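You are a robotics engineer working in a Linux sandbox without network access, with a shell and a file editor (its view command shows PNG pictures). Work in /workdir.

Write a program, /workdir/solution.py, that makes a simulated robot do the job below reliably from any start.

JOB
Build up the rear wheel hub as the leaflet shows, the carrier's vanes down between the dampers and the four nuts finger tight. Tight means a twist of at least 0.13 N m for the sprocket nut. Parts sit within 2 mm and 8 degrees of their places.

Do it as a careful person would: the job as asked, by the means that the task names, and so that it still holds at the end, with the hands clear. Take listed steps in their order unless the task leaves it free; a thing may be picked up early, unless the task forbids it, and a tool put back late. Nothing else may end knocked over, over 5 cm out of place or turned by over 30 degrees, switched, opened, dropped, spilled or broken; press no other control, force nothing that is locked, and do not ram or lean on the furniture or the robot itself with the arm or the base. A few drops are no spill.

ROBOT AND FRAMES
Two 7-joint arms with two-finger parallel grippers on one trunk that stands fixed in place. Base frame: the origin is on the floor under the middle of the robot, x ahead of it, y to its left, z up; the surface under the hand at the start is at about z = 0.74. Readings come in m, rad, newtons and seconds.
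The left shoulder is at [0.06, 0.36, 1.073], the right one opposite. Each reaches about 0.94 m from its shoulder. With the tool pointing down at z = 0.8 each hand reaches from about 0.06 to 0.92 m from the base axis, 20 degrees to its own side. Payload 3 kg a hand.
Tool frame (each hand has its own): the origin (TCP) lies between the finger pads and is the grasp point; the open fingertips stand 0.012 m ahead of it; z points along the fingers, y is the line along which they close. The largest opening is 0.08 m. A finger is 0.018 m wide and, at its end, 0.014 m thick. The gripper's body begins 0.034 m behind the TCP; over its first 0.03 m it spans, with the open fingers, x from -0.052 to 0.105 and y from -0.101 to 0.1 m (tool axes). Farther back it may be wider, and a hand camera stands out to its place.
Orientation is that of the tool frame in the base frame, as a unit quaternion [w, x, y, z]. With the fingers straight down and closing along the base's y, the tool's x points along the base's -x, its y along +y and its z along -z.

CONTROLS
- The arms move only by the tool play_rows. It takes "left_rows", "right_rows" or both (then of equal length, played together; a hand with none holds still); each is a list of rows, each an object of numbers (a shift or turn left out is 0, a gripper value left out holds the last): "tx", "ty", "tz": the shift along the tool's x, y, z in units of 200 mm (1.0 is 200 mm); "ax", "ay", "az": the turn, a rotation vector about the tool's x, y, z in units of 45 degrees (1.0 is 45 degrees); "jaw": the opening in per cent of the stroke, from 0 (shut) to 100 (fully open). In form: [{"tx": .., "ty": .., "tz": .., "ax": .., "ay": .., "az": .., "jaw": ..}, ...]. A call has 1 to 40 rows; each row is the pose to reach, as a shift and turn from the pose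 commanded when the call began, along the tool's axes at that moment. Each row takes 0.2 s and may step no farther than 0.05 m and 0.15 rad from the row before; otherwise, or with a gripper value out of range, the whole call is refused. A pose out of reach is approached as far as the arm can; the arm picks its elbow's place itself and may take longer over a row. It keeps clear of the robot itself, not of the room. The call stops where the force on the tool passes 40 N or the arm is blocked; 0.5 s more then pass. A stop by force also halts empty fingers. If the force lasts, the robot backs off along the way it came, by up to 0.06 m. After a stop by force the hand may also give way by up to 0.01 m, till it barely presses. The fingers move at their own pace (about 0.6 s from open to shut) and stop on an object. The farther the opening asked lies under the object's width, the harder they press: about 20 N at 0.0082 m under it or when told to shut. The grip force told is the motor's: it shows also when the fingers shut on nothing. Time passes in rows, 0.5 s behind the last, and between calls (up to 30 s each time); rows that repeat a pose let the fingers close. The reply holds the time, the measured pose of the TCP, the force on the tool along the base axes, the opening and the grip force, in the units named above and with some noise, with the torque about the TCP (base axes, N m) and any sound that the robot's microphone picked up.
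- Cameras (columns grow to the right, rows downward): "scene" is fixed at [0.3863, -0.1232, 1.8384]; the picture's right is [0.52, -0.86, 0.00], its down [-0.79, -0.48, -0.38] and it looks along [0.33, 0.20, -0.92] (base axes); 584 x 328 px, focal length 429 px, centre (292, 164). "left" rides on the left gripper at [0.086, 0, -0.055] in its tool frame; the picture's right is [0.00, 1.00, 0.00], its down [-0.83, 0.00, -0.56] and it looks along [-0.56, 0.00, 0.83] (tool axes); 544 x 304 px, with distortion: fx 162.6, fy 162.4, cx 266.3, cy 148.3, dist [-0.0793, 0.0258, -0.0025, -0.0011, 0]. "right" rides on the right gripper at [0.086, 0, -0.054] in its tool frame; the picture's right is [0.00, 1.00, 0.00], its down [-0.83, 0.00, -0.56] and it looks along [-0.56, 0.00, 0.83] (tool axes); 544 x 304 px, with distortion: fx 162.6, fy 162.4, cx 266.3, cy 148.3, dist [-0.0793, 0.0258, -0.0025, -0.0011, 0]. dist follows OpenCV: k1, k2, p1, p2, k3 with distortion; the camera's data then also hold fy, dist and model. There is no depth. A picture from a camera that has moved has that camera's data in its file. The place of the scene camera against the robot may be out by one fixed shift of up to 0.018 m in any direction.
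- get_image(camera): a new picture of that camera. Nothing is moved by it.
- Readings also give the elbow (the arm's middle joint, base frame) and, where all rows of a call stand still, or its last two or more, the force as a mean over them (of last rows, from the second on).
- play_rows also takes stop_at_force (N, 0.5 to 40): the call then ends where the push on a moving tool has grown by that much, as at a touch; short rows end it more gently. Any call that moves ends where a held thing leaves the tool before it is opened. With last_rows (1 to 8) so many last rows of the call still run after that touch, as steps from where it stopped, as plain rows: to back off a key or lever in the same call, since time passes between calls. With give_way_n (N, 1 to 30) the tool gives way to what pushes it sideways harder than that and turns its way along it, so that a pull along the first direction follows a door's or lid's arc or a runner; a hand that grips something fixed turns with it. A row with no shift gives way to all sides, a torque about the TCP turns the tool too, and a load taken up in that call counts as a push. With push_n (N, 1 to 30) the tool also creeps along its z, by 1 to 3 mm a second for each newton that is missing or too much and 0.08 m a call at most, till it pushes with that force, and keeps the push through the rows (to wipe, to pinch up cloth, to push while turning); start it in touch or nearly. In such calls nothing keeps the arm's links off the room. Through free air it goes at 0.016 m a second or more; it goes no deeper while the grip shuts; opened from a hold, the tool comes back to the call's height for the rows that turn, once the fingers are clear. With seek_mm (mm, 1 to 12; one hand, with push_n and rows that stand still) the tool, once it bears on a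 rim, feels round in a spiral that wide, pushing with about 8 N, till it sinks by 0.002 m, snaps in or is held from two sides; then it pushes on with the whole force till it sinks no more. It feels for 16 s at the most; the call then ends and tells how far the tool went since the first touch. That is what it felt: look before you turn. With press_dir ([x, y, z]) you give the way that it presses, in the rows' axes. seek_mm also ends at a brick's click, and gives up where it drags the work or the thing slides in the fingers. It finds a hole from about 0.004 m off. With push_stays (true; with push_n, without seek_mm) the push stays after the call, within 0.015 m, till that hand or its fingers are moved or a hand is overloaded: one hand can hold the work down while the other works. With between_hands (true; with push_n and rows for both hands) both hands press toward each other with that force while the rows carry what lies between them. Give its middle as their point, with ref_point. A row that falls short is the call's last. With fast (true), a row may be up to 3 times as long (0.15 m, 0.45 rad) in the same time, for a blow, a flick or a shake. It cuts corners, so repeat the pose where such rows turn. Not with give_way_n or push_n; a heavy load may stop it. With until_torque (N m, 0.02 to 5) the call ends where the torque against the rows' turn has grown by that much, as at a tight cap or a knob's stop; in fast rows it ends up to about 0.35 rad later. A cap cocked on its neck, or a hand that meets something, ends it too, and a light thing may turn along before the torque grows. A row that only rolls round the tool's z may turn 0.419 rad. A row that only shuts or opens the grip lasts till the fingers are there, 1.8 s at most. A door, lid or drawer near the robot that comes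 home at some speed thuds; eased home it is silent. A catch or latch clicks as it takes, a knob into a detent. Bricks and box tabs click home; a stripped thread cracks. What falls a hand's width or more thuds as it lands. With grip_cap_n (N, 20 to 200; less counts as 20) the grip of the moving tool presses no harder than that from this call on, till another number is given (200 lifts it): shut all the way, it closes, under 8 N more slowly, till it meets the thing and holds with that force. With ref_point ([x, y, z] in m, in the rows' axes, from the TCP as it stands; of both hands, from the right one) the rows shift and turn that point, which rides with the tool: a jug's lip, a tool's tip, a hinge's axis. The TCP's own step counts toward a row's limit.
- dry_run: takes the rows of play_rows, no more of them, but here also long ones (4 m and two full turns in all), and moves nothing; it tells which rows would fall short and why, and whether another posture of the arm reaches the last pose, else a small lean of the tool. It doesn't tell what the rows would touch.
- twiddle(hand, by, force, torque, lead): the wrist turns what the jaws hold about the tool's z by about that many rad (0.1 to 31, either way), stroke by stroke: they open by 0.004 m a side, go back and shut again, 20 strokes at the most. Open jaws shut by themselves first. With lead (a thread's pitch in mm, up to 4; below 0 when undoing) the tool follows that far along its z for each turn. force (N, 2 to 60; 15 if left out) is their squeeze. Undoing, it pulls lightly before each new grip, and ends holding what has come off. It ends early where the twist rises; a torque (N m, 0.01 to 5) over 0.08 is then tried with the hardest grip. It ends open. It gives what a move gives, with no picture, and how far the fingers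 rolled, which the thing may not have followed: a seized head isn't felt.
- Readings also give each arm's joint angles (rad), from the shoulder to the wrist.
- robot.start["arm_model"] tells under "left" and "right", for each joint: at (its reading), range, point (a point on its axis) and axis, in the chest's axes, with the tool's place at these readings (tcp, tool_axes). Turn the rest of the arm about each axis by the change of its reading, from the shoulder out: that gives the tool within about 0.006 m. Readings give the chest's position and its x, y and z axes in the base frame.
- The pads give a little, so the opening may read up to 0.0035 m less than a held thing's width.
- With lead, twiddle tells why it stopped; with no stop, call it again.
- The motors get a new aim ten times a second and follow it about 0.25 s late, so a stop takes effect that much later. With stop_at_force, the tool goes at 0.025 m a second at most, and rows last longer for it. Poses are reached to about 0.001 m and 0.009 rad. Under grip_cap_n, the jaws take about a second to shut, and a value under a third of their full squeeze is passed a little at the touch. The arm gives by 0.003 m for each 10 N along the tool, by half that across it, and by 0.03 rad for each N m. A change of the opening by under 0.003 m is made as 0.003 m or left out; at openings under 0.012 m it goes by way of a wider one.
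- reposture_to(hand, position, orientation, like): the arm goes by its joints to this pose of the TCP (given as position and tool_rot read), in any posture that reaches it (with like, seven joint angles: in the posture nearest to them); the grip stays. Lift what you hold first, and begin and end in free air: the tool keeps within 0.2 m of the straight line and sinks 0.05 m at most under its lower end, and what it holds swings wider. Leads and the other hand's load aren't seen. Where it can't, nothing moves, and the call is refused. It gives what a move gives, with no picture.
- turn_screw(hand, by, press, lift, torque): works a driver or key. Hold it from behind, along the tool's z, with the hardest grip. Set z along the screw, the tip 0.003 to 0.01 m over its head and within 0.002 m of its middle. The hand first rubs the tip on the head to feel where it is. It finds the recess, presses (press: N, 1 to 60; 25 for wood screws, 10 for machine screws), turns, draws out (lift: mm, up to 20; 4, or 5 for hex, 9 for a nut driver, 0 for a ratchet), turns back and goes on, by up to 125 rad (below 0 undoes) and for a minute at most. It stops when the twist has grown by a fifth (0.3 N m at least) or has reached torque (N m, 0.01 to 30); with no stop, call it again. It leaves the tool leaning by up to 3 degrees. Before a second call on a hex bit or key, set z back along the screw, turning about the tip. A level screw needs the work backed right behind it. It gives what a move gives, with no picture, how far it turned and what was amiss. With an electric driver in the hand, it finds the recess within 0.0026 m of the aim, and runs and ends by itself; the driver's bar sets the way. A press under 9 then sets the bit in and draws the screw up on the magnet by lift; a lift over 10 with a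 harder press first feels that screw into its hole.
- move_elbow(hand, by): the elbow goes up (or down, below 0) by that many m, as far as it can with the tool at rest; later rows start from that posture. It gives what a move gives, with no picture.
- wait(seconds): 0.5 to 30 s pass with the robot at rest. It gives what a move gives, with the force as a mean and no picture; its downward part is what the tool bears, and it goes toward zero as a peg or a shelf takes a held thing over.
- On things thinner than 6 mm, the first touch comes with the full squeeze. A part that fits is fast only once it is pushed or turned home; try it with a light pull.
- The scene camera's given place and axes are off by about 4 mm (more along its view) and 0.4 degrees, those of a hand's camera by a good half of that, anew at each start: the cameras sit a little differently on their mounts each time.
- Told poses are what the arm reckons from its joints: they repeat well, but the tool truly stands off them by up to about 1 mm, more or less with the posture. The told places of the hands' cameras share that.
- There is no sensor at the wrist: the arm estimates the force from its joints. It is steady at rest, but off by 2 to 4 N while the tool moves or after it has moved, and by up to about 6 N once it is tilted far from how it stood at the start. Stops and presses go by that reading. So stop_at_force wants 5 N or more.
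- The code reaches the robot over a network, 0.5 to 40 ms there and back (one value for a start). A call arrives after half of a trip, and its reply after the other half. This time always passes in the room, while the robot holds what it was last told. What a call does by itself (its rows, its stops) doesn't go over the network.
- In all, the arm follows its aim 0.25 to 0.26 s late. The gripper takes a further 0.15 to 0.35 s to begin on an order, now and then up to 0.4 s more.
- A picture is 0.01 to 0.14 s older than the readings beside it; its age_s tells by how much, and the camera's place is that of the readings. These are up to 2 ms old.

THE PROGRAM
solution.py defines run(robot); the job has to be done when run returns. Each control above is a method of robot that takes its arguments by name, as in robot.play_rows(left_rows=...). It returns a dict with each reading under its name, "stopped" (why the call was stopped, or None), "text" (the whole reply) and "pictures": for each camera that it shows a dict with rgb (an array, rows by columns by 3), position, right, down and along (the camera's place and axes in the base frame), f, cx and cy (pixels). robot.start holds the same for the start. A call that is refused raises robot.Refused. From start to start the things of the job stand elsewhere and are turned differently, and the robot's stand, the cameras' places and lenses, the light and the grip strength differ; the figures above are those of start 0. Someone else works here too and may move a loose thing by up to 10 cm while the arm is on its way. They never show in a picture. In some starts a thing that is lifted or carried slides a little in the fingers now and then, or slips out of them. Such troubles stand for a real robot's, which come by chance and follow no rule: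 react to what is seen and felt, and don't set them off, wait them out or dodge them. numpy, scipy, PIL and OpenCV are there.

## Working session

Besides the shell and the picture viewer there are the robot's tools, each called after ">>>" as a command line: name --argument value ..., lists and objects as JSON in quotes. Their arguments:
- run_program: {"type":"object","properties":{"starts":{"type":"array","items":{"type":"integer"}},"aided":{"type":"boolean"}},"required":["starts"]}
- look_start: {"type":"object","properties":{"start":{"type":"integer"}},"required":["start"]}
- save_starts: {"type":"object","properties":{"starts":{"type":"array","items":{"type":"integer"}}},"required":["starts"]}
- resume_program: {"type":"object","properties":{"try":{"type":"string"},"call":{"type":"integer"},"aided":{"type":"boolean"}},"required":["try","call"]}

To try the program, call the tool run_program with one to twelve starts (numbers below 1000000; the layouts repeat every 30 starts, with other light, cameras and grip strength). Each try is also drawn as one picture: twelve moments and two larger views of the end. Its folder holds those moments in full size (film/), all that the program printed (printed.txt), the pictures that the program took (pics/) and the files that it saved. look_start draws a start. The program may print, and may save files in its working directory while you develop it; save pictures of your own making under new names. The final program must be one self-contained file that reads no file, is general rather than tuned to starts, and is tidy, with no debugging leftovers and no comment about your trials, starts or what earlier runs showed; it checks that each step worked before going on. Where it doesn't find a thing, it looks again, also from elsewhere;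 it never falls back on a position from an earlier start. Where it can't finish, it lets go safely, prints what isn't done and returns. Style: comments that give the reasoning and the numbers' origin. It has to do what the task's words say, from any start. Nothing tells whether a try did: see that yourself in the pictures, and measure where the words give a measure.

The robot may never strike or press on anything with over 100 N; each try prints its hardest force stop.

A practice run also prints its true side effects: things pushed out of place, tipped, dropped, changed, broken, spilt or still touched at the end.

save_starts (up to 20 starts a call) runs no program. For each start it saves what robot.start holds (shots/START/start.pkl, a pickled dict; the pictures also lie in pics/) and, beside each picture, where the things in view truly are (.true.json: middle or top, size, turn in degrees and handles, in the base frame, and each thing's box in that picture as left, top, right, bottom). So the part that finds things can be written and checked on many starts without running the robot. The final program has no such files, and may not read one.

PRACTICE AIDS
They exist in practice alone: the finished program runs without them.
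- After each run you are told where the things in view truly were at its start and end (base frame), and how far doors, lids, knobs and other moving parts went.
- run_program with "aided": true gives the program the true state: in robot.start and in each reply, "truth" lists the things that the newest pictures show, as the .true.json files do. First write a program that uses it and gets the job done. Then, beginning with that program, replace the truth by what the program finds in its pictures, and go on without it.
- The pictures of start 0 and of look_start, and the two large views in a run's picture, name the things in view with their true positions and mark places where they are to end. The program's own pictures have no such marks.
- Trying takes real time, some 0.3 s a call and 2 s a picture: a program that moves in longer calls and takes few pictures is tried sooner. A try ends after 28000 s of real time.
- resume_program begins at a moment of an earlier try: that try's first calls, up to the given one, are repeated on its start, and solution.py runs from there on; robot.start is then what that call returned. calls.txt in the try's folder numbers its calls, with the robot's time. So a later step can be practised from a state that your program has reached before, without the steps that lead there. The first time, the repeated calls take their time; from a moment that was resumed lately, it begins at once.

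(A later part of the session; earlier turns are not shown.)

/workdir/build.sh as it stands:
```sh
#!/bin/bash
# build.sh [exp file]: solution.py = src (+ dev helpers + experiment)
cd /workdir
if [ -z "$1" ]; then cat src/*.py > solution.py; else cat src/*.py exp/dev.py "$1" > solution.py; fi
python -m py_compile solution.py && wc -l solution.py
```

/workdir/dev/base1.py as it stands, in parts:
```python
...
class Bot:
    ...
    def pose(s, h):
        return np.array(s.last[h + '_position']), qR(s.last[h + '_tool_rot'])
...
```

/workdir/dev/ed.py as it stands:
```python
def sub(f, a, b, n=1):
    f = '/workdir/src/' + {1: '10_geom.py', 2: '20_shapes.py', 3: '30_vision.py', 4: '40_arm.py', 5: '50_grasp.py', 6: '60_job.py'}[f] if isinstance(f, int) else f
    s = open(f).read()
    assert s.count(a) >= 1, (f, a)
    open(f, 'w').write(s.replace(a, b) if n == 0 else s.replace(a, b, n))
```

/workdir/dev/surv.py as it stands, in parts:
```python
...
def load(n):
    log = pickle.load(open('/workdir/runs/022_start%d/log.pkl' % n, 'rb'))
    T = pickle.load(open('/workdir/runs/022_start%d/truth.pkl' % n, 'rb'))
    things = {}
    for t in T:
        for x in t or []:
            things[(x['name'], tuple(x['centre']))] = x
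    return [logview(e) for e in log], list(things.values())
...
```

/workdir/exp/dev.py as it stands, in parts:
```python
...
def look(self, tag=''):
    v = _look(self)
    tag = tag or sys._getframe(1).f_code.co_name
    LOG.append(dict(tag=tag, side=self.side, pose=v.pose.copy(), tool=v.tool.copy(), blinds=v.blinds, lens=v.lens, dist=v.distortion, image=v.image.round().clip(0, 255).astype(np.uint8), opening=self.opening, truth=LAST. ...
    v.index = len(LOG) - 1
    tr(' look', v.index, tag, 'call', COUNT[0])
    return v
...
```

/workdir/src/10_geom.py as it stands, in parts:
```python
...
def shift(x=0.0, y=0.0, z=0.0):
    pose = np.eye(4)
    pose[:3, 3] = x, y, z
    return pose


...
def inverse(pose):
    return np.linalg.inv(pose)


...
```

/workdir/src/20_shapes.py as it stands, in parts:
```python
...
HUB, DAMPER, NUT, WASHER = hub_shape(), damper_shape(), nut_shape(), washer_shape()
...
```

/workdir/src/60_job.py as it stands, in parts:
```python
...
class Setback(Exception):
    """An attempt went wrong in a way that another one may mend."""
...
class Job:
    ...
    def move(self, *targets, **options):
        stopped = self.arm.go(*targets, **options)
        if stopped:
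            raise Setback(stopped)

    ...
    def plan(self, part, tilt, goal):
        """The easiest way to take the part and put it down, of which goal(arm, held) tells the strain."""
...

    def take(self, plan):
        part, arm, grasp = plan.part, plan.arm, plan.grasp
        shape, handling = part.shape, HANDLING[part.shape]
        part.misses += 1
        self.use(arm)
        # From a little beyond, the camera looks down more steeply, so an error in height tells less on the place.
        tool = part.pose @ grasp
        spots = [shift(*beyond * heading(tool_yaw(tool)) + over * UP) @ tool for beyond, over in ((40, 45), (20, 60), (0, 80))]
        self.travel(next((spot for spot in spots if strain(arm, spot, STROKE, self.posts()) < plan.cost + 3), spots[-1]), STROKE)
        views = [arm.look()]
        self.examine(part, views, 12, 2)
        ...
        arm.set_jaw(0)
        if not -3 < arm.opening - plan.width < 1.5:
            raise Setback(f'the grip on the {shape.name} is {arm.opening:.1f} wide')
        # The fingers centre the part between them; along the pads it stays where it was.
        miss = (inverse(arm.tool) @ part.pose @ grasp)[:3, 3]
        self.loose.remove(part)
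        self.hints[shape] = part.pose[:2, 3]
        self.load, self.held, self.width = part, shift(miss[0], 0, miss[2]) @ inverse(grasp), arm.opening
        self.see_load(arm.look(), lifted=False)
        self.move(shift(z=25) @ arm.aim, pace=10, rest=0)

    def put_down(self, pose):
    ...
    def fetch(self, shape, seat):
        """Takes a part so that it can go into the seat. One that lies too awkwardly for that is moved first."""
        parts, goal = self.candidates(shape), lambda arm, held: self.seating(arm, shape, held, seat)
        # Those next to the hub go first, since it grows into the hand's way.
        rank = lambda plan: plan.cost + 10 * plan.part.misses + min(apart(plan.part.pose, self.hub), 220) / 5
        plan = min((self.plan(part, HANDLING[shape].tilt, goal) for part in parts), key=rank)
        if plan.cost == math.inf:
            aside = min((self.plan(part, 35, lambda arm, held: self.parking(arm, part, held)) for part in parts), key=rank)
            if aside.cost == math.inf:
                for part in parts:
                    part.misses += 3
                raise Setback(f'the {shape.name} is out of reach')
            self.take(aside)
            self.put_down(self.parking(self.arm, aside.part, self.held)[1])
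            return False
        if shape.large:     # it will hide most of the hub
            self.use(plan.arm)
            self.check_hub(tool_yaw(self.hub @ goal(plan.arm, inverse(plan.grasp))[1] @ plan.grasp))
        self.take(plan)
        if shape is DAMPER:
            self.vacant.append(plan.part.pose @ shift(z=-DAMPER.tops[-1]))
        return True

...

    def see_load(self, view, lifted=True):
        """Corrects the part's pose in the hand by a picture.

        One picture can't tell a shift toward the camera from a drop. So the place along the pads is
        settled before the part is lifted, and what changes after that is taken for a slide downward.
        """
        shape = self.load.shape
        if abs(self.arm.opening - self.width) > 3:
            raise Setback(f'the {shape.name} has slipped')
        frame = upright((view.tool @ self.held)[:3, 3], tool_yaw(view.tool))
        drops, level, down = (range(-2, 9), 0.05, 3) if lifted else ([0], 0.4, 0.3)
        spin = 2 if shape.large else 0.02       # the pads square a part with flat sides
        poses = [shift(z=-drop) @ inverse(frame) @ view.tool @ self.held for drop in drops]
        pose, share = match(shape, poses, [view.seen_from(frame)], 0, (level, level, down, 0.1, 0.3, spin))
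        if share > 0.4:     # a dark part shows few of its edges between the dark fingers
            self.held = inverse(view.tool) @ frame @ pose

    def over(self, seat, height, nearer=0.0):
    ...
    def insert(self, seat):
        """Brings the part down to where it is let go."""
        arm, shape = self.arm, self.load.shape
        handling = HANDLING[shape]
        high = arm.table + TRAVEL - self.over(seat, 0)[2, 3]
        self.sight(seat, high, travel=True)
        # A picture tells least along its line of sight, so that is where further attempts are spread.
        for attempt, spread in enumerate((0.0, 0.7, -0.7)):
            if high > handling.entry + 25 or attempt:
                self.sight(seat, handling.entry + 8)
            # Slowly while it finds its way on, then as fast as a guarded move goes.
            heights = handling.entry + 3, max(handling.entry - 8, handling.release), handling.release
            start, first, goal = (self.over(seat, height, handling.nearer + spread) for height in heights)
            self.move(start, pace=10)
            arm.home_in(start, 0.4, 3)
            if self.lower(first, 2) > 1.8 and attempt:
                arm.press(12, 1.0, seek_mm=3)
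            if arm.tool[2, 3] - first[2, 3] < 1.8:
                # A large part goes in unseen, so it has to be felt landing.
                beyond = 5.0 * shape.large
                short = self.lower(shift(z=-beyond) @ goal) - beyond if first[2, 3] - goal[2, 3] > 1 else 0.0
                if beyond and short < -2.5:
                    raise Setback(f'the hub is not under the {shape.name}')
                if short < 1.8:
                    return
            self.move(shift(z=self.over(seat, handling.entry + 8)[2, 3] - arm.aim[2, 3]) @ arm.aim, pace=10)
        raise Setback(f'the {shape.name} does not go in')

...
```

```bash
cd /workdir && cat src/10_geom.py src/20_shapes.py
```

```text
import copy
import math
from dataclasses import dataclass, replace

import cv2
import numpy as np
from scipy.spatial.transform import Rotation

# All lengths are in mm and all angles in degrees; poses are 4 x 4 matrices.

UP = np.array([0.0, 0.0, 1.0])


# ---------------------------------------------------------------- poses

def shift(x=0.0, y=0.0, z=0.0):
    pose = np.eye(4)
    pose[:3, 3] = x, y, z
    return pose


def turn(x=0.0, y=0.0, z=0.0):
    """The pose that turns by this rotation vector."""
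    pose = np.eye(4)
    pose[:3, :3] = Rotation.from_rotvec([x, y, z], degrees=True).as_matrix()
    return pose


def upright(position, yaw=0.0):
    return shift(*position) @ turn(z=yaw)


def inverse(pose):
    return np.linalg.inv(pose)


def carry(pose, points):
    return np.asarray(points, float) @ pose[:3, :3].T + pose[:3, 3]


def rotation_vector(pose):
    return Rotation.from_matrix(pose[:3, :3]).as_rotvec(degrees=True)


def yaw_of(pose):
    return math.degrees(math.atan2(pose[1, 0] - pose[0, 1], pose[0, 0] + pose[1, 1]))


def lean_of(pose):
    return math.degrees(math.acos(np.clip(pose[2, 2], -1, 1)))


def levelled(pose, height=None):
    """The pose without its lean, and at this height if one is given."""
    return upright((*pose[:2, 3], pose[2, 3] if height is None else height), yaw_of(pose))


def at_least(pose, height):
    return shift(z=max(0.0, height - pose[2, 3])) @ pose


def nudged(pose, step):
    """The pose shifted by step[:3] and turned about its own origin by step[3:]."""
    out = turn(*step[3:]) @ pose
    out[:3, 3] = pose[:3, 3] + step[:3]
    return out


def difference(pose, other):
    """The step that nudges the other pose onto this one."""
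    return np.r_[pose[:3, 3] - other[:3, 3], rotation_vector(pose @ inverse(other))]


def wrapped(angle, period=360.0):
    return (angle + period / 2) % period - period / 2


def heading(angle):
    return np.array([math.cos(math.radians(angle)), math.sin(math.radians(angle)), 0.0])


def apart(a, b):
    """Level distance between two poses."""
    return float(np.linalg.norm(a[:2, 3] - b[:2, 3]))


def unit(v):
    return v / (np.linalg.norm(v, axis=-1, keepdims=True) + 1e-12)


# ---------------------------------------------------------------- shapes
# An edge is sampled as rows of (point, direction, normal of the face on its left, normal of
# the face on its right); it is looked for where just one of the two faces is turned to the
# camera. A solid is a convex body, as rows (normal, offset); it hides what lies behind it.

def edge(a, b, left=UP, right=-UP, step=2.0, trim=0.12):
    a, b = np.array(a, float), np.array(b, float)
    count = max(1, round(np.linalg.norm(b - a) / step))
    along = trim + (1 - 2 * trim) * (np.arange(count) + 0.5) / count
    rest = np.tile(np.r_[unit(b - a), left, right], (count, 1))
    return np.hstack([a + along[:, None] * (b - a), rest])


def circle(radius, count=32, centre=(0, 0), start=0.0):
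    return np.array([radius * heading(start + 360 * i / count)[:2] + centre for i in range(count)])


def spun(polygon, angle):
    return np.array(polygon, float) @ turn(z=angle)[:2, :2].T


def line(polygon, z, step=2.0):
    """A closed line on a face that looks up, seen from every side."""
    corners = [np.r_[p, z] for p in polygon]
    return np.vstack([edge(a, b, step=step) for a, b in zip(corners, corners[1:] + corners[:1])])


def ring(radius, z, centre=(0, 0), sense=1):
    """A circle; with sense 1 the part lies inside it, with -1 outside."""
    count = int(np.clip(radius * 3, 20, 150))
    inscribed = radius / math.cos(math.pi / count)
    return line(circle(inscribed, count, centre)[::sense], z, step=99)


def body(*levels, step=2.0):
    """Outline edges and solid of a body through (polygon, z) levels, from the bottom up."""
    corners = np.array([[np.r_[p, z] for p in polygon] for polygon, z in levels])
    ahead = np.roll(corners, -1, axis=1)
    walls = unit(np.cross((ahead - corners)[:-1], corners[1:] - corners[:-1]))
    count = corners.shape[1]
    faces = np.concatenate([[np.tile(-UP, (count, 1))], walls, [np.tile(UP, (count, 1))]])
    edges = []
    for k in range(len(levels)):
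        for i in range(count):
            edges.append(edge(corners[k, i], ahead[k, i], faces[k + 1, i], faces[k, i], step))
            if k:
                edges.append(edge(corners[k - 1, i], corners[k, i], faces[k, i - 1], faces[k, i], step))
    offsets = (walls * corners[:-1]).sum(-1, keepdims=True)
    solid = np.vstack([np.concatenate([walls, offsets], -1).reshape(-1, 4),
                       np.r_[UP, levels[-1][1]], np.r_[-UP, -levels[0][1]]])
    return np.vstack(edges), solid


def block(polygon, bottom, top):
    return body((polygon, bottom), (polygon, top), step=99)[1]


def box(x0, x1, y0, y1):
    return [(x0, y0), (x1, y0), (x1, y1), (x0, y1)]


def carry_edges(pose, edges):
    out = (edges.reshape(-1, 4, 3) @ pose[:3, :3].T).reshape(-1, 12)
    out[:, :3] += pose[:3, 3]
    return out


def carry_solid(pose, solid):
    normals = solid[:, :3] @ pose[:3, :3].T
    return np.column_stack([normals, solid[:, 3] + normals @ pose[:3, 3]])


def fourfold(edges):
    return np.vstack([carry_edges(turn(z=90 * k), np.vstack(edges)) for k in range(4)])


@dataclass(eq=False)
class Mark:
    """What gives a part away from afar: circles of these radii (negative: the part lies outside
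    the circle), blurred by so much, at this level under its top, and in this tone."""
    sure: float             # the share of its edges that has to be found there; most look-alikes stay under it
    radii: tuple
    blur: float
    level: float = 0.0
    tone: tuple = None


@dataclass(eq=False)
class Shape:
    """What a part looks like. Its origin lies on its axis, in its top face."""
    name: str
    edges: np.ndarray
    solids: list
    radius: float
    tops: tuple             # its top over the table: as it is laid out, or lying on a tray or on the table
    mark: Mark
    sure: float             # the share of its edges that has to be found from near by
    tone: tuple = None      # the mix of colours in which it outshines all around it; None for bare metal
    period: float = 0       # the turn after which it looks the same; 0 if it is round
    hue: object = None      # a test of the colours of its middle, of its top and of what lies around it
    posts: tuple = None     # upright cylinders (x, y, radius, top) that enclose it, where one of its radius won't do

    @property
    def large(self):
        """Whether it covers the hub's face."""
        return self.radius > 60

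    def solids_at(self, pose):
        return [carry_solid(pose, solid) for solid in self.solids]

    def posts_at(self, pose):
        return [np.insert(carry(pose, (x, y, top)), 2, radius) for x, y, radius, top in self.posts or [(0, 0, self.radius, 0)]]


DARK, GOLD, RED, BLUE = (-0.33, -0.34, -0.33), (0.6, 0.3, -0.9), (0.8, -0.8, 0), (-0.7, 0, 0.7)

# The measures below were taken from hand-camera pictures of the parts from many sides.
HUB_HEIGHT = 67.0   # its top face over the table
AXLE_TOP = 61.0     # over the hub's top face


def hub_shape(inner=29.7, outer=58.4, rib=2.3, rim=66.5, flange=74.6, ledge=15.0, low=9.0, floor=14.6, bore=17.5, seat=6.9):
    """Eight pockets between two octagons, parted by four tall ribs (along x and y) and four low ones.

    The square foot lies along the tall ribs, and tells them from the low ones at a glance.
    """
    cos, sin = math.cos(math.pi / 8), math.sin(math.pi / 8)
    quarter = []
    for side in (1, -1):
        for z in (0, -floor):
            ends = [((wall - rib * sin) / cos, side * rib, z) for wall in (inner, outer)]
            quarter.append(edge(*ends))
            for wall, end in zip((inner, outer), ends):
                quarter.append(edge(end, wall / cos * heading(45 * side) + z * UP))
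        for z in (-low, -floor):
            quarter.append(carry_edges(turn(z=45), edge((34, side * rib, z), (58, side * rib, z))))
    foot, plate = body((box(-80, 80, -80, 80), -HUB_HEIGHT), (box(-80, 80, -80, 80), 10 - HUB_HEIGHT), step=2.5)
    edges = [fourfold(quarter), ring(bore, 0), ring(bore, -seat), ring(rim, 0), ring(flange, -ledge), foot]
    solids = [block(circle(flange), -23, -max(ledge, floor)), block(circle(9, 12), -15, AXLE_TOP), plate]
    for k in range(8):
        outside = [r * heading(a)[:2] for r, a in ((outer / cos, 0), (rim, 0), (rim, 22.5), (rim, 45), (outer / cos, 45))]
        inside = [r * heading(a)[:2] for r, a in ((bore, 0), (inner / cos, 0), (inner / cos, 45), (bore, 45))]
        solids += [block(spun(outside, 45 * k), -15, 0), block(spun(inside, 45 * k), -15, 0),
                   block(spun(box(30, 64, -rib, rib), 45 * k), -15, -low * (k % 2))]
    return Shape('hub', np.vstack(edges), solids, flange, (HUB_HEIGHT,), Mark(0.42, (rim, bore), 1.5), 0.42, period=90,
                 posts=((0, 0, 8, AXLE_TOP), (0, 0, rim, 0), (0, 0, flange, -ledge)))


def damper_shape(length=27.6, narrow=16.0, wide=39.1, wall=22.4, bevel=2.3, inset=1.7):
    """A wedge with its wide side toward +x, chamfered at the top and a little at the foot."""
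    def wedge(less):
        x, near, far = length / 2 - less, narrow / 2 - 0.67 * less, wide / 2 - 1.5 * less
        return [(-x, -near), (x, -far), (x, far), (-x, near)]
    edges, solid = body((wedge(0), -wall), (wedge(0), -bevel), (wedge(inset), 0))
    return Shape('damper', edges, [solid], 22.0, (28, 24), Mark(0.75, (21,), 5, 12, DARK), 0.6, DARK, 360,
                 lambda middle, top, around: middle.sum() < 0.5 * around.sum())


def nut_shape(flats=16.9, height=10.9, bore=5.05):
    """17 mm across the flats, which face +y and -y."""
    hexagon = circle(flats / 2 / math.cos(math.pi / 6), 6)
    edges, solid = body((hexagon, -height), (hexagon, 0))
    return Shape('nut', np.vstack([edges, ring(bore, 0)]), [solid], 9.8, (15, 11), Mark(0.6, (10,), 2, 5, DARK), 0.6,
                 period=60, hue=lambda middle, top, around: middle.sum() < 0.35 * around.sum())


def washer_shape(radius=10.7, bore=5.45):
    return Shape('washer', np.vstack([ring(radius, 0), ring(bore, 0)]), [block(circle(11), -2.5, 0)], 11.0, (15, 6.5, 2.5),
                 Mark(0.42, (radius, bore), 0.8), 0.55, hue=lambda middle, top, around: 0.45 < middle.sum() / around.sum() < 1.3)


def bearing_shape(outer=14.8, inner=9.95):
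    """The races mirror what is around them; only the red seal has dependable edges."""
    edges = np.vstack([ring(outer, 0), ring(inner, 0, sense=-1)])
    return Shape('bearing', edges, [block(circle(17.5), -14, 0)], 17.5, (18, 14), Mark(0.55, (outer, -inner), 1, 0, RED), 0.55, RED)


def collar_shape(radius=12.7, height=14.0, bore=7.6, bevel=0.8):
    wall, end = circle(radius), circle(radius - bevel)
    edges, solid = body((end, -height), (wall, bevel - height), (wall, -bevel), (end, 0), step=2.6)
    return Shape('collar', np.vstack([edges, ring(bore, 0, sense=-1)]), [solid], 13.0, (18, 14), Mark(0.6, (radius,), 2, 5, BLUE), 0.45,
                 hue=lambda middle, top, around: top[2] > 1.5 * top[0] + 10)


def carrier_shape(disc=66.1, boss=20.0, rise=19.1, bore=7.9, stud=4.8, reach=54.15, tall=20.7):
    """Its origin lies in the top of the disc; the studs stand along x and y, the vanes between."""
    edges = [ring(disc, 0), ring(boss, 0), ring(boss, rise), ring(bore, rise)]
    solids = [block(circle(disc, 60), -8, 0)]
    posts = [(boss, rise, (0, 0))] + [(stud, tall, reach * heading(90 * k)[:2]) for k in range(4)]
    for radius, height, centre in posts:
        outline, solid = body((circle(radius, 24, centre), 0), (circle(radius, 24, centre), height))
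        edges.append(outline[abs(outline[:, 5]) > 0.5])
        solids.append(solid)
    edges += [ring(stud, tall, centre) for _, _, centre in posts[1:]]
    return Shape('carrier', np.vstack(edges), solids, 67.0, (28, 24), Mark(0.5, (disc,), 1.5), 0.45, period=90,
                 posts=((0, 0, disc, 0), *((*centre, radius, height) for radius, height, centre in posts)))


def sprocket_shape(spoke=13.65, inner=31.1, outer=65.7, hole=5.05, reach=54.1, bore=20.4):
    """Four spokes along x and y, each with a stud hole, and four windows between them.

    The walls of these openings are gold too, so only those rims count that hide their wall.
    """
    def rim(corners):
        corners = [np.r_[p, 0] for p in corners]
        return np.vstack([edge(a, b, UP, np.cross(unit(b - a), UP)) for a, b in zip(corners, corners[1:] + corners[:1])])
    near, far = (math.degrees(math.asin(spoke / r)) for r in (inner, outer))
    window = [inner * heading(a)[:2] for a in np.linspace(near, 90 - near, 7)]
    window += [outer * heading(a)[:2] for a in np.linspace(90 - far, far, 30)]
    edges = [fourfold([rim(window), rim(circle(hole, 20, (reach, 0))[::-1])]), rim(circle(bore, 60)[::-1])]
    solids = [block(outline, -6, 0) for outline in (circle(inner), box(-70, 70, -spoke, spoke), box(-spoke, spoke, -70, 70))]
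    return Shape('sprocket', np.vstack(edges), solids, 84.5, (30, 10, 6), Mark(0.5, (-bore, 80), 2.5, 0, GOLD), 0.4, GOLD, 90)


HUB, DAMPER, NUT, WASHER = hub_shape(), damper_shape(), nut_shape(), washer_shape()
BEARING, COLLAR, CARRIER, SPROCKET = bearing_shape(), collar_shape(), carrier_shape(), sprocket_shape()
```

```bash
cd /workdir && cat src/30_vision.py; cat exp/dev.py; cat exp/aslant.py; cat exp/none.py
```

```text
# ---------------------------------------------------------------- pictures

BENCH = 550, 960    # from the table's front edge to the foot of the leaflet, which shows the parts too
HAND_ROWS = 18      # the last rows of a hand camera's picture show the hand's own body
EDGE_FULL = 12.0    # grey levels per pixel from which an edge counts in full
EDGE_FAINT = 3.0    # ... and under which it is taken for grain


class View:
    """One picture of a hand camera, with the camera's pose and the solids that the hand puts in the way."""

    def __init__(self, picture, pose, blinds):
        self.pose, self.blinds = pose, blinds
        self.lens = picture['f'], picture['fy'], picture['cx'], picture['cy']
        self.distortion = picture['dist']
        self.image = cv2.GaussianBlur(picture['rgb'].astype(np.float32), (0, 0), 0.5)

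    def seen_from(self, frame):
        """The same picture, with everything told in another frame."""
        view = copy.copy(self)
        view.pose, view.blinds = inverse(frame) @ self.pose, [carry_solid(inverse(frame), solid) for solid in self.blinds]
        return view

    def project(self, points):
        local = (points - self.pose[:3, 3]) @ self.pose[:3, :3]
        depth = np.maximum(local[..., 2], 1e-3)
        x, y = local[..., 0] / depth, local[..., 1] / depth
        k1, k2, p1, p2, k3 = self.distortion
        r2 = np.minimum(x * x + y * y, 6)   # the polynomial folds back beyond the picture's corners
        gain = 1 + r2 * (k1 + r2 * (k2 + r2 * k3))
        fx, fy, cx, cy = self.lens
        return np.stack([cx + fx * (x * gain + 2 * p1 * x * y + p2 * (r2 + 2 * x * x)),
                         cy + fy * (y * gain + p1 * (r2 + 2 * y * y) + 2 * p2 * x * y)], -1)

    def shows(self, pixels):
        height, width = self.image.shape[:2]
        return ((pixels > 3) & (pixels < (width - 4, height - HAND_ROWS))).all(-1)

    def sample(self, pixels, tone=None):
        """Colours (or the one tone) at a 2-d array of pixels."""
        pixels = np.clip(pixels, -9, 9999).astype(np.float32)
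        colours = cv2.remap(self.image, pixels[..., 0], pixels[..., 1], cv2.INTER_CUBIC, borderMode=cv2.BORDER_REPLICATE)
        return colours if tone is None else colours @ np.float32(tone)[:, None]

    def hidden(self, points, solids):
        """Which points have a solid between them and the camera. Solids are shrunk so as not to hide their own edges."""
        out = np.zeros(len(points), bool)
        sight = self.pose[:3, 3] - points
        for solid in [*solids, *self.blinds]:
            rate = sight @ solid[:, :3].T
            at = (solid[:, 3] - 0.4 - points @ solid[:, :3].T) / np.where(rate == 0, 1e-9, rate)
            out |= np.where(rate < 0, at, 0).max(1).clip(0) < np.where(rate >= 0, at, 1).min(1).clip(max=1)
        return out

    def edges_of(self, shape, pose, others=()):
        """Points of the shape's visible edges, and there the picture's direction into the part."""
        edges = carry_edges(pose, shape.edges)
        sight = self.pose[:3, 3] - edges[:, :3]
        left, right = (sight * edges[:, 6:9]).sum(1), (sight * edges[:, 9:]).sum(1)
        keep = (left * right <= 0) & self.shows(self.project(edges[:, :3]))
        keep[keep] = ~self.hidden(edges[keep, :3], [*shape.solids_at(pose), *others])
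        points = edges[keep, :3]
        along = unit(self.project(points + 0.1 * edges[keep, 3:6]) - self.project(points))
        return points, np.sign(left[keep, None]) * along[:, ::-1] * (1, -1)

    def slope(self, profiles, tone):
        """Edge strength along profiles of colours that were sampled half a pixel apart."""
        rise = profiles[:, 2:] - profiles[:, :-2]
        return np.linalg.norm(rise, axis=-1) / math.sqrt(3) if tone is None else rise[..., 0]

    def nearest_edges(self, points, inward, tone, reach):
        """For each point, how many pixels inward the picture has an edge, how strong it is, and whether it runs the right way."""
        steps = np.arange(-int(2 * reach) - 2, int(2 * reach) + 3) / 2
        pixels = self.project(points)[:, None] + steps[:, None] * inward[:, None]
        along = 0.7 * inward[:, None, ::-1] * (1, -1)
        profiles = np.stack([self.sample(pixels + k * along, tone) for k in (-1, 0, 1)])
        slope = self.slope(profiles.mean(0), tone)
        before, here, after, steps = slope[:, :-2], slope[:, 1:-1], slope[:, 2:], steps[2:-2]
        merit = ((here >= before) & (here > after)) * np.sqrt(here.clip(0)) * np.exp(-0.8 * (steps / reach) ** 2)
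        best = np.arange(len(points)), merit.argmax(1)
        bend = np.minimum(before[best] - 2 * here[best] + after[best], -1e-6)
        between = np.clip(0.25 * (before[best] - after[best]) / bend, -0.25, 0.25)
        lengthwise = np.sqrt((((profiles[2] - profiles[0])[:, 2:-2][best] / 1.4) ** 2).mean(-1))
        return steps[best[1]] + between, here[best] * (merit[best] > 0), lengthwise < 0.45 * here[best]


def edge_equations(view, shape, pose, others, reach):
    """Weighted equations 'motion of the points x gradient = offset found' for one view of a shape."""
    points, inward = view.edges_of(shape, pose, others)
    if not len(points):
        return points, points, np.zeros(0), np.zeros(0, bool)
    offset, strength, straight = view.nearest_edges(points, inward, shape.tone, reach)
    pixels = view.project(points)
    gradient = np.stack([((view.project(points + 0.1 * axis) - pixels) * inward).sum(1) * 10 for axis in np.eye(3)], 1)
    clear = strength > EDGE_FAINT
    weight = np.sqrt(clear * np.minimum(strength / EDGE_FULL, 1) / (1 + (offset / (0.25 + 0.2 * reach)) ** 2))
    weight /= 0.7       # pixels; neighbouring points err together, so each counts for less than its own scatter
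    return points, gradient * weight[:, None], offset * weight, clear & straight & (abs(offset) < 0.7)


def motion_rows(points, gradient, about):
    return np.hstack([gradient, np.radians(np.cross(points - about, gradient))])


def refine(shape, pose, views, slack, others=(), expected=None, reaches=(3, 2.5, 2, 2, 1.5, 1.5, 1.2, 1.2)):
    """Fits the shape's edges to the pictures. Returns the pose and the share of its edges that were found.

    slack: how far the pose may plausibly lie from the expected one (x, y, z, and about x, y, z).
    """
    expected = pose if expected is None else expected
    stiffness = np.diag(1 / np.array(slack, float) ** 2)
    for reach in reaches:
        normal, pull, found = stiffness.copy(), stiffness @ difference(expected, pose), []
        for view in views:
            points, gradient, offset, hits = edge_equations(view, shape, pose, others, reach)
            rows = motion_rows(points, gradient, pose[:3, 3])
            normal += rows.T @ rows
            pull += rows.T @ offset
            found.append(hits)
        pose = nudged(pose, np.linalg.solve(normal, pull))
    found = np.concatenate(found)
    return pose, found.sum() / max(len(found), 20)


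def search(shape, poses, views, span, others=()):
    """The best of these poses, each also shifted in the level by up to span."""
    distance = min(np.linalg.norm(view.pose[:3, 3] - poses[0][:3, 3]) for view in views)
    pitch = max(1.3 * distance / views[0].lens[0], span / 25)      # a little over a pixel
    steps = np.arange(-int(span / pitch), int(span / pitch) + 1) * pitch
    shifts = np.array([(x, y, 0) for x in steps for y in steps])
    best, best_score = poses[0], -1.0
    for pose in poses:
        score, count = np.zeros(len(shifts)), 0
        for view in views:
            points, inward = view.edges_of(shape, pose, others)
            every = 1 + len(points) // 200
            points, inward = points[::every], inward[::every]
            if len(points):
                pixels = view.project(points + shifts[:, None])
                sides = [view.sample(pixels + k * inward, shape.tone).reshape(pixels[..., 0].size, -1) for k in (-0.7, 0, 0.7)]
                slope = view.slope(np.stack(sides, 1), shape.tone).reshape(pixels.shape[:2])
                score += np.tanh(slope / (2 * EDGE_FULL)).sum(1)
                count += len(points)
        score /= max(count, 20)
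        if score.max() > best_score:
            best, best_score = shift(*shifts[score.argmax()]) @ pose, score.max()
    return best


def turned(shape, pose, steps=None):
    """The pose, turned by so many steps either way (or all round); a step moves the part's rim by a few pixels."""
    step = min(15.0, 200 / shape.radius)
    angles = np.arange(0, shape.period, step) - shape.period / 2 if steps is None else step * np.arange(-steps, steps + 1)
    return [pose @ turn(z=angle) for angle in angles] if shape.period else [pose]


def match(shape, poses, views, span, slack, others=()):
    """The best fit of a part that lies about like one of these poses, and the share of its edges that were found."""
    return refine(shape, search(shape, poses, views, span, others), views, slack, others)


def identify(shape, *how):
    """That fit, or None if the pictures don't show such a part."""
    pose, share = match(shape, *how)
    return pose if share >= shape.sure else None


def sightings(shape, view, top, pitch=1.25):
    """Places where the picture may show the part with its top at this height, the likeliest first.

    The picture is laid flat at the height of the part's mark, where the mark is the same circles everywhere.
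    """
    mark = shape.mark
    xs, ys = np.arange(BENCH[0] - 70, BENCH[1] + 70, pitch), view.pose[1, 3] + np.arange(-330, 330, pitch)
    grid = np.stack(np.meshgrid(xs, ys, top - mark.level, indexing='ij'), -1)[:, :, 0]
    pixels = view.project(grid)
    shown = view.shows(pixels) & ~view.hidden(grid.reshape(-1, 3), ()).reshape(grid.shape[:2])
    along_x, along_y = np.gradient(view.sample(pixels, mark.tone), axis=(0, 1))
    slope = along_x + 1j * along_y
    # Squaring a slope drops its sign; on metal only its direction counts, from 4 grey levels on.
    power = 2 if mark.tone is None else 1
    field = shown * (slope ** power).mean(-1) / ((abs(slope) ** 2).mean(-1) + 16 if power == 2 else 20)
    half = int((max(map(abs, mark.radii)) + 3 * mark.blur) / pitch)
    steps = np.arange(-half, half + 1) * pitch
    at = steps[:, None] + 1j * steps
    kernel = sum(np.exp(-0.5 * ((abs(at) - abs(r)) / mark.blur) ** 2) * (-np.sign(r) * np.exp(1j * np.angle(at))) ** power / abs(r)
                 for r in mark.radii)
    kernel /= abs(kernel).sum()
    score = sum(cv2.filter2D(np.float32(part(field)), -1, np.float32(part(kernel)), borderType=cv2.BORDER_CONSTANT)
                for part in (np.real, np.imag))
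    peaks = (score == cv2.dilate(score, np.ones((13, 13)))) & (score > 0.1) & (grid[..., 0] > BENCH[0]) & (grid[..., 0] < BENCH[1])
    return grid[peaks][np.argsort(-score[peaks])] + mark.level * UP


def has_hue(shape, pose, view):
    rings = [np.c_[circle(radius), np.zeros(32)] for radius in (2.0, 0.8 * shape.radius, 2 * shape.radius)]
    return shape.hue is None or shape.hue(*np.median(view.sample(view.project(carry(pose, rings))), axis=1).clip(1))


def find(shape, view, top, count, allowed, yaw=0.0, others=()):
    """Up to count such parts in the picture, at the places that are allowed, as (pose, share of edges found)."""
    found = []
    for position in [p for p in sightings(shape, view, top) if allowed(p)][:2 * count + 3]:
        if len(found) < count and all(math.dist(position[:2], pose[:2, 3]) > shape.radius for pose, _ in found):
            span = 3 + min(shape.radius, 24) / 4
            pose, share = match(shape, turned(shape, upright(position, yaw)), [view], span, (5, 5, 2, 0.3, 0.3, 10), others)
            if share >= shape.mark.sure and has_hue(shape, pose, view):
                found.append((levelled(pose), share))
    return found


# ======== development helpers
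import pickle, os, sys, time, traceback
LOG, FITS, TR = [], [], open('trace.txt', 'w')
COUNT = [0]
def tr(*a): print(*a, file=TR, flush=True)
_print = print
def print(*a, **k):
    _print(*a, **k)
    if 'file' not in k: _print('>>>', *a, file=TR, flush=True)
_look, _play, _refine, _run = Arm.look, Arm.play, refine, run
def fmt(T): return '%s yaw %.2f lean %s' % (np.round(T[:3, 3], 2), yaw_of(T), np.round(np.degrees(T[:2, 2]), 2))
def look(self, tag=''):
    v = _look(self)
    tag = tag or sys._getframe(1).f_code.co_name
    LOG.append(dict(tag=tag, side=self.side, pose=v.pose.copy(), tool=v.tool.copy(), blinds=v.blinds, lens=v.lens, dist=v.distortion, image=v.image.round().clip(0, 255).astype(np.uint8), opening=self.opening, truth=LAST.get('truth')))
    v.index = len(LOG) - 1
    tr(' look', v.index, tag, 'call', COUNT[0])
    return v
def play(self, poses, jaw=None, **o):
    s = _play(self, poses, jaw, **o)
    r = self.reply
    extra = [l for l in r['text'].split('\n') if not l.startswith(('left', 'right', 'chest', 'clock', 'stopped in', 'truth'))]
    tr('  %s c%d t%.1f n%d' % (self.side[0], COUNT[0], r['clock'], len(poses)), np.round(self.tool[:3, 3], 1), 'y%.1f' % tool_yaw(self.tool), 'err', np.round(self.tool[:3, 3] - poses[-1][:3, 3], 1), 'F', self.force, 'op %.1f/%.0f' % (self.opening, r[self.side + '_grasp_force']), o or '', (s or '')[:110], extra or '')
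    return s
def refine(shape, pose, views, slack, others=(), *a, **k):
    T, q = _refine(shape, pose, views, slack, others, *a, **k)
    f = sys._getframe(1); names = []
    while f and len(names) < 4: names.append(f.f_code.co_name); f = f.f_back
    idx = [getattr(v, 'index', -1) for v in views]
    FITS.append(dict(shape=shape.name, pose=T, q=q, views=idx, poses=[v.pose.copy() for v in views], who=names))
    if 'find' not in names or q >= shape.mark.sure: tr('   fit#%d' % (len(FITS) - 1), shape.name, [n for n in names if n not in ('match', 'identify')][0], idx, fmt(T), 'q %.2f' % q)
    return T, q
Arm.look, Arm.play = look, play
SHAPES = {s.name: s for s in (HUB, *HANDLING)}
def keep(name, obj): pickle.dump(obj, open(name + '.pkl', 'wb'))
def fetch(run, name): return pickle.load(open('/workdir/runs/%s/%s.pkl' % (run, name), 'rb'))
STATES = {}
def snapshot(job):
    STATES[COUNT[0]] = dict(hub=job.hub, fitted=[(s.name, p) for s, p in job.fitted], loose=[(p.shape.name, p.pose, p.share, p.misses, p.blocked) for p in job.loose], hints={s.name: h for s, h in job.hints.items()},
        vacant=list(job.vacant), arm=job.arm.side, arms=[(inverse(a.told_mount) @ a.mount, a.table, a.parked) for a in job.arms])
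def restore(job, run, call):
    s = fetch(run, 'states')[call]; COUNT[0] += call
    job.hub = s['hub']; job.fitted = [(SHAPES[n], p) for n, p in s['fitted']]; job.loose = [Part(SHAPES[n], *r) for n, *r in s['loose']]; job.hints = {SHAPES[n]: h for n, h in s['hints'].items()}
    job.arm = job.arms[s['arm'] == 'right']; job.vacant = s['vacant']
    for a, (m, t, p) in zip(job.arms, s['arms']): a.mount, a.table, a.parked = a.told_mount @ m, t, p
def wrap(name, before=None):
    f = getattr(Job, name)
    def g(self, *a, **k):
        if before: before(self, *a)
        r = f(self, *a, **k)
        if name in ('lower', 'feel'): tr('   %s -> %.2f' % (name, r if name == 'lower' else r - a[0][2]))
        return r
    setattr(Job, name, g)
def on_fit(job, shape, seat):
    snapshot(job); tr('== fit', shape.name, np.round(seat[:3, 3]), 'call', COUNT[0], 'real %.0f' % (time.time() - T0), 'loose', ' '.join('%s%d' % (n[:3], sum(p.shape.name == n and p.share > 0 for p in job.loose)) for n in SHAPES))
wrap('fit', on_fit); wrap('lower'); wrap('feel')
LAST = {}
T0 = time.time()
class Counting:
    def __init__(self, robot): self._r = robot; self.start = robot.start; self.Refused = robot.Refused
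    def __getattr__(self, name):
        f = getattr(self._r, name)
        def g(**k):
            COUNT[0] += 1; r = f(**k); LAST.clear(); LAST.update(r); return r
        return g
def run(robot):
    robot = Counting(robot)
    for side in ('left', 'right'):
        if side not in robot.start.get('pictures', {}):
            robot.start.setdefault('pictures', {})[side] = robot.get_image(camera=side)['pictures'][side]
    try:
        globals().get('body_', _run)(robot)
    except Exception:
        print(traceback.format_exc()[-900:])
    finally:
        keep('log', LOG); keep('fits', FITS); keep('states', STATES)
        print('real %.0f s, sim %.0f s, %d calls, %d looks' % (time.time() - T0, LAST.get('clock', 0), COUNT[0], len(LOG)))


def body_(robot):
    job = Job(robot); restore(job, '031_start59', 994)
    job.loose += [Part(WASHER, upright((824.5, y, 755.5)), 0.0, 10) for y in (314.6, 434.5)]
    for shape, seat in [(WASHER, s) for s in STEPS[4][1][2:]] + [(NUT, s) for s in STEPS[5][1][:1]]:
        job.persist('fit', lambda: job.fit(shape, seat))
```

```bash
cd /workdir/dev && cat ed.py && python - <<'EOF'
from ed import sub
sub(6, '''    def take(self, plan):
        part, arm, grasp''', '''    def take(self, plan):
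        """Grips the part and lifts it. Tells whether it was seen to sit in the fingers as planned."""
        part, arm, grasp''')
sub(6, '''        self.see_load(arm.look(), lifted=False)
        self.move(shift(z=25) @ arm.aim, pace=10, rest=0)
''', '''        seen = self.see_load(arm.look(), lifted=False)
        self.move(shift(z=25) @ arm.aim, pace=10, rest=0)
        return seen
''')
sub(6, '''        self.take(plan)
        if shape is DAMPER:
''', '''        seen = self.take(plan)
        # A washer can hang aslant on its peg, and would then spring out of the fingers at the stud.
        if shape is WASHER and not seen and plan.part.pose[2, 3] > self.arm.table + 9:
            raise Setback('the washer is not level in the fingers')
        if shape is DAMPER:
''')
sub(6, '''    def see_load(self, view, lifted=True):
        """Corrects the part's pose in the hand by a picture.
''', '''    def check_grip(self):
        if abs(self.arm.opening - self.width) > 3:
            raise Setback(f'the {self.load.shape.name} has slipped')

    def see_load(self, view, lifted=True):
        """Corrects the part's pose in the hand by a picture. Tells whether it was made out there.
''')
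sub(6, '''        shape = self.load.shape
        if abs(self.arm.opening - self.width) > 3:
            raise Setback(f'the {shape.name} has slipped')
        frame''', '''        self.check_grip()
        shape = self.load.shape
        frame''')
sub(6, '''        if share > 0.4:     # a dark part shows few of its edges between the dark fingers
            self.held = inverse(view.tool) @ frame @ pose
''', '''        seen = share > 0.4      # a dark part may show too few of its edges between the dark fingers
        if seen:
            self.held = inverse(view.tool) @ frame @ pose
        return seen
''')
sub(6, '''                if short < 1.8:
                    return
            self.move(''', '''                if short < 1.8:
                    return
            self.check_grip()
            self.move(''')
EOF
cd /workdir && ./build.sh exp/aslant.py && sed -n '/def parking/,/default=/p' src/60_job.py
```

```text
def sub(f, a, b, n=1):
    f = '/workdir/src/' + {1: '10_geom.py', 2: '20_shapes.py', 3: '30_vision.py', 4: '40_arm.py', 5: '50_grasp.py', 6: '60_job.py'}[f] if isinstance(f, int) else f
    s = open(f).read()
    assert s.count(a) >= 1, (f, a)
    open(f, 'w').write(s.replace(a, b) if n == 0 else s.replace(a, b, n))
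1457 solution.py
    def parking(self, arm, part, held):
        """The easiest way to stand a held part on a free spot: its strain, and the part's pose there."""
        shape, posts = part.shape, self.posts(but=part)
        free = [spot for spot in self.vacant if all(math.dist(spot[:2, 3], post[:2]) > post[2] + shape.radius for post in posts)]
        poses = [pose for spot in free for pose in alike(shape, spot @ shift(z=shape.tops[-1]))]
        cost = lambda pose: strain(arm, pose @ inverse(held), HANDLING[shape].wide, posts) + max(0.0, 220 - apart(pose, self.hub)) / 5
        return min(((cost(pose), pose) for pose in poses), key=lambda option: option[0], default=(math.inf, None))
```

>>> resume_program --try "031_start59" --call 994

```text
start 59: the program ran to its end; ended at 2372 s after 714 calls; force stops 0; side effects: none; picture: runs/035_start59/film.png
truly, at the start (base frame, m): rear wheel hub middle [0.836, 0.055, 0.803], turned -86.0 degrees; wheel bearing middle [0.622, -0.268, 0.751], turned 10.0 degrees; rubber damper middle [0.633, 0.458, 0.756], turned -122.0 degrees; rubber damper middle [0.627, 0.379, 0.756], turned -6.0 degrees; rubber damper middle [0.627, 0.311, 0.756], turned 7.0 degrees; rubber damper middle [0.627, 0.243, 0.756], turned -2.0 degrees; rubber damper middle [0.695, 0.447, 0.756], turned 0.0 degrees; rubber damper middle [0.686, 0.395, 0.756], turned 85.0 degrees; rubber damper middle [0.695, 0.311, 0.756], turned 7.0 degrees; rubber damper middle [0.695, 0.243, 0.756], turned -2.0 degrees; sprocket carrier middle [0.656, -0.136, 0.767], turned -90.0 degrees; gold sprocket middle [0.786, -0.267, 0.767], turned -90.0 degrees; steel washer middle [0.825, 0.435, 0.753], turned -90.0 degrees; steel washer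 middle [0.825, 0.375, 0.753], turned -90.0 degrees; steel washer middle [0.825, 0.315, 0.753], turned -90.0 degrees; steel washer middle [0.825, 0.255, 0.753], turned -90.0 degrees
truly, at the end (base frame, m): rear wheel hub middle [0.643, 0.055, 0.803], turned -86.0 degrees; rubber damper middle [0.623, 0.095, 0.804], turned 117.0 degrees; rubber damper middle [0.663, 0.015, 0.804], turned -64.0 degrees; rubber damper middle [0.601, 0.068, 0.804], turned 162.0 degrees; rubber damper middle [0.629, 0.012, 0.804], turned -109.0 degrees; sprocket carrier middle [0.643, 0.054, 0.823], turned -86.0 degrees; gold sprocket middle [0.643, 0.054, 0.827], turned -86.0 degrees; steel washer middle [0.639, 0.108, 0.831], turned -115.0 degrees; steel washer middle [0.59, 0.05, 0.831], turned -168.0 degrees; steel washer middle [0.697, 0.058, 0.831], turned -114.0 degrees; steel washer middle [0.655, 0.003, 0.84], turned -27.0 degrees; blue axle collar middle [0.82, -0.11, 0.751], turned -90.0 degrees; sprocket nut middle [0.768, 0.434, 0.749], turned -90.0 degrees; sprocket nut middle [0.767, 0.374, 0.749], turned -90.0 degrees; sprocket nut middle [0.767, 0.314, 0.749], turned -90.0 degrees; sprocket nut middle [0.766, 0.254, 0.749], turned -90.0 degrees
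Trying again to fit: the washer is not where it was
Trying again to fit: the washer is not where it was
Trying again to fit: the washer is not where it was
Trying again to fit: the grip on the washer is 14.0 wide
Trying again to fit: the fingers met something by the washer
Trying again to fit: the washer is not where it was
Trying again to fit: the washer is not where it was
Trying again to fit: the washer is not where it was
Trying again to fit: the washer is not where it was
Trying again to fit: the washer is not where it was
Trying again to fit: the washer is not where it was
Trying again to fit: the washer is not where it was
Trying again to fit: the washer is not where it was
Trying again to fit: the washer is not where it was
Trying again to fit: the washer is not where it was
Trying again to fit: the washer is not where it was
Trying again to fit: the washer is not where it was
Trying again to fit: the washer is not where it was
Trying again to fit: the washer is not where it was
Trying again to fit: the washer is not where it was
Trying again to fit: the washer is not where it was
Trying again to fit: the washer is not where it was
Trying again to fit: the washer is not in its seat
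Trying again to fit: the washer is not where it was
Trying again to fit: the washer is not where it was
Trying again to fit: the washer is not where it was
Trying again to fit: the washer is not where it was
Trying again to fit: the washer is not where it was
Trying again to fit: the washer is not where it was
Traceback (most recent call last):
  File "solution.py", line 1445, in run
    globals().get('body_', _run)(robot)
    ~~~~~~~~~~~~~~~~~~~~~~~~~~~~^^^^^^^
  File "solution.py", line 1457, in body_
    job.persist('fit', lambda: job.fit(shape, seat))
    ~~~~~~~~~~~^^^^^^^^^^^^^^^^^^^^^^^^^^^^^^^^^^^^^
  File "solution.py", line 1345, in persist
    raise Stuck(f'could not {what}')
<run_path>.Stuck: could not fit

real 796 s, sim 2372 s, 1708 calls, 281 looks
```

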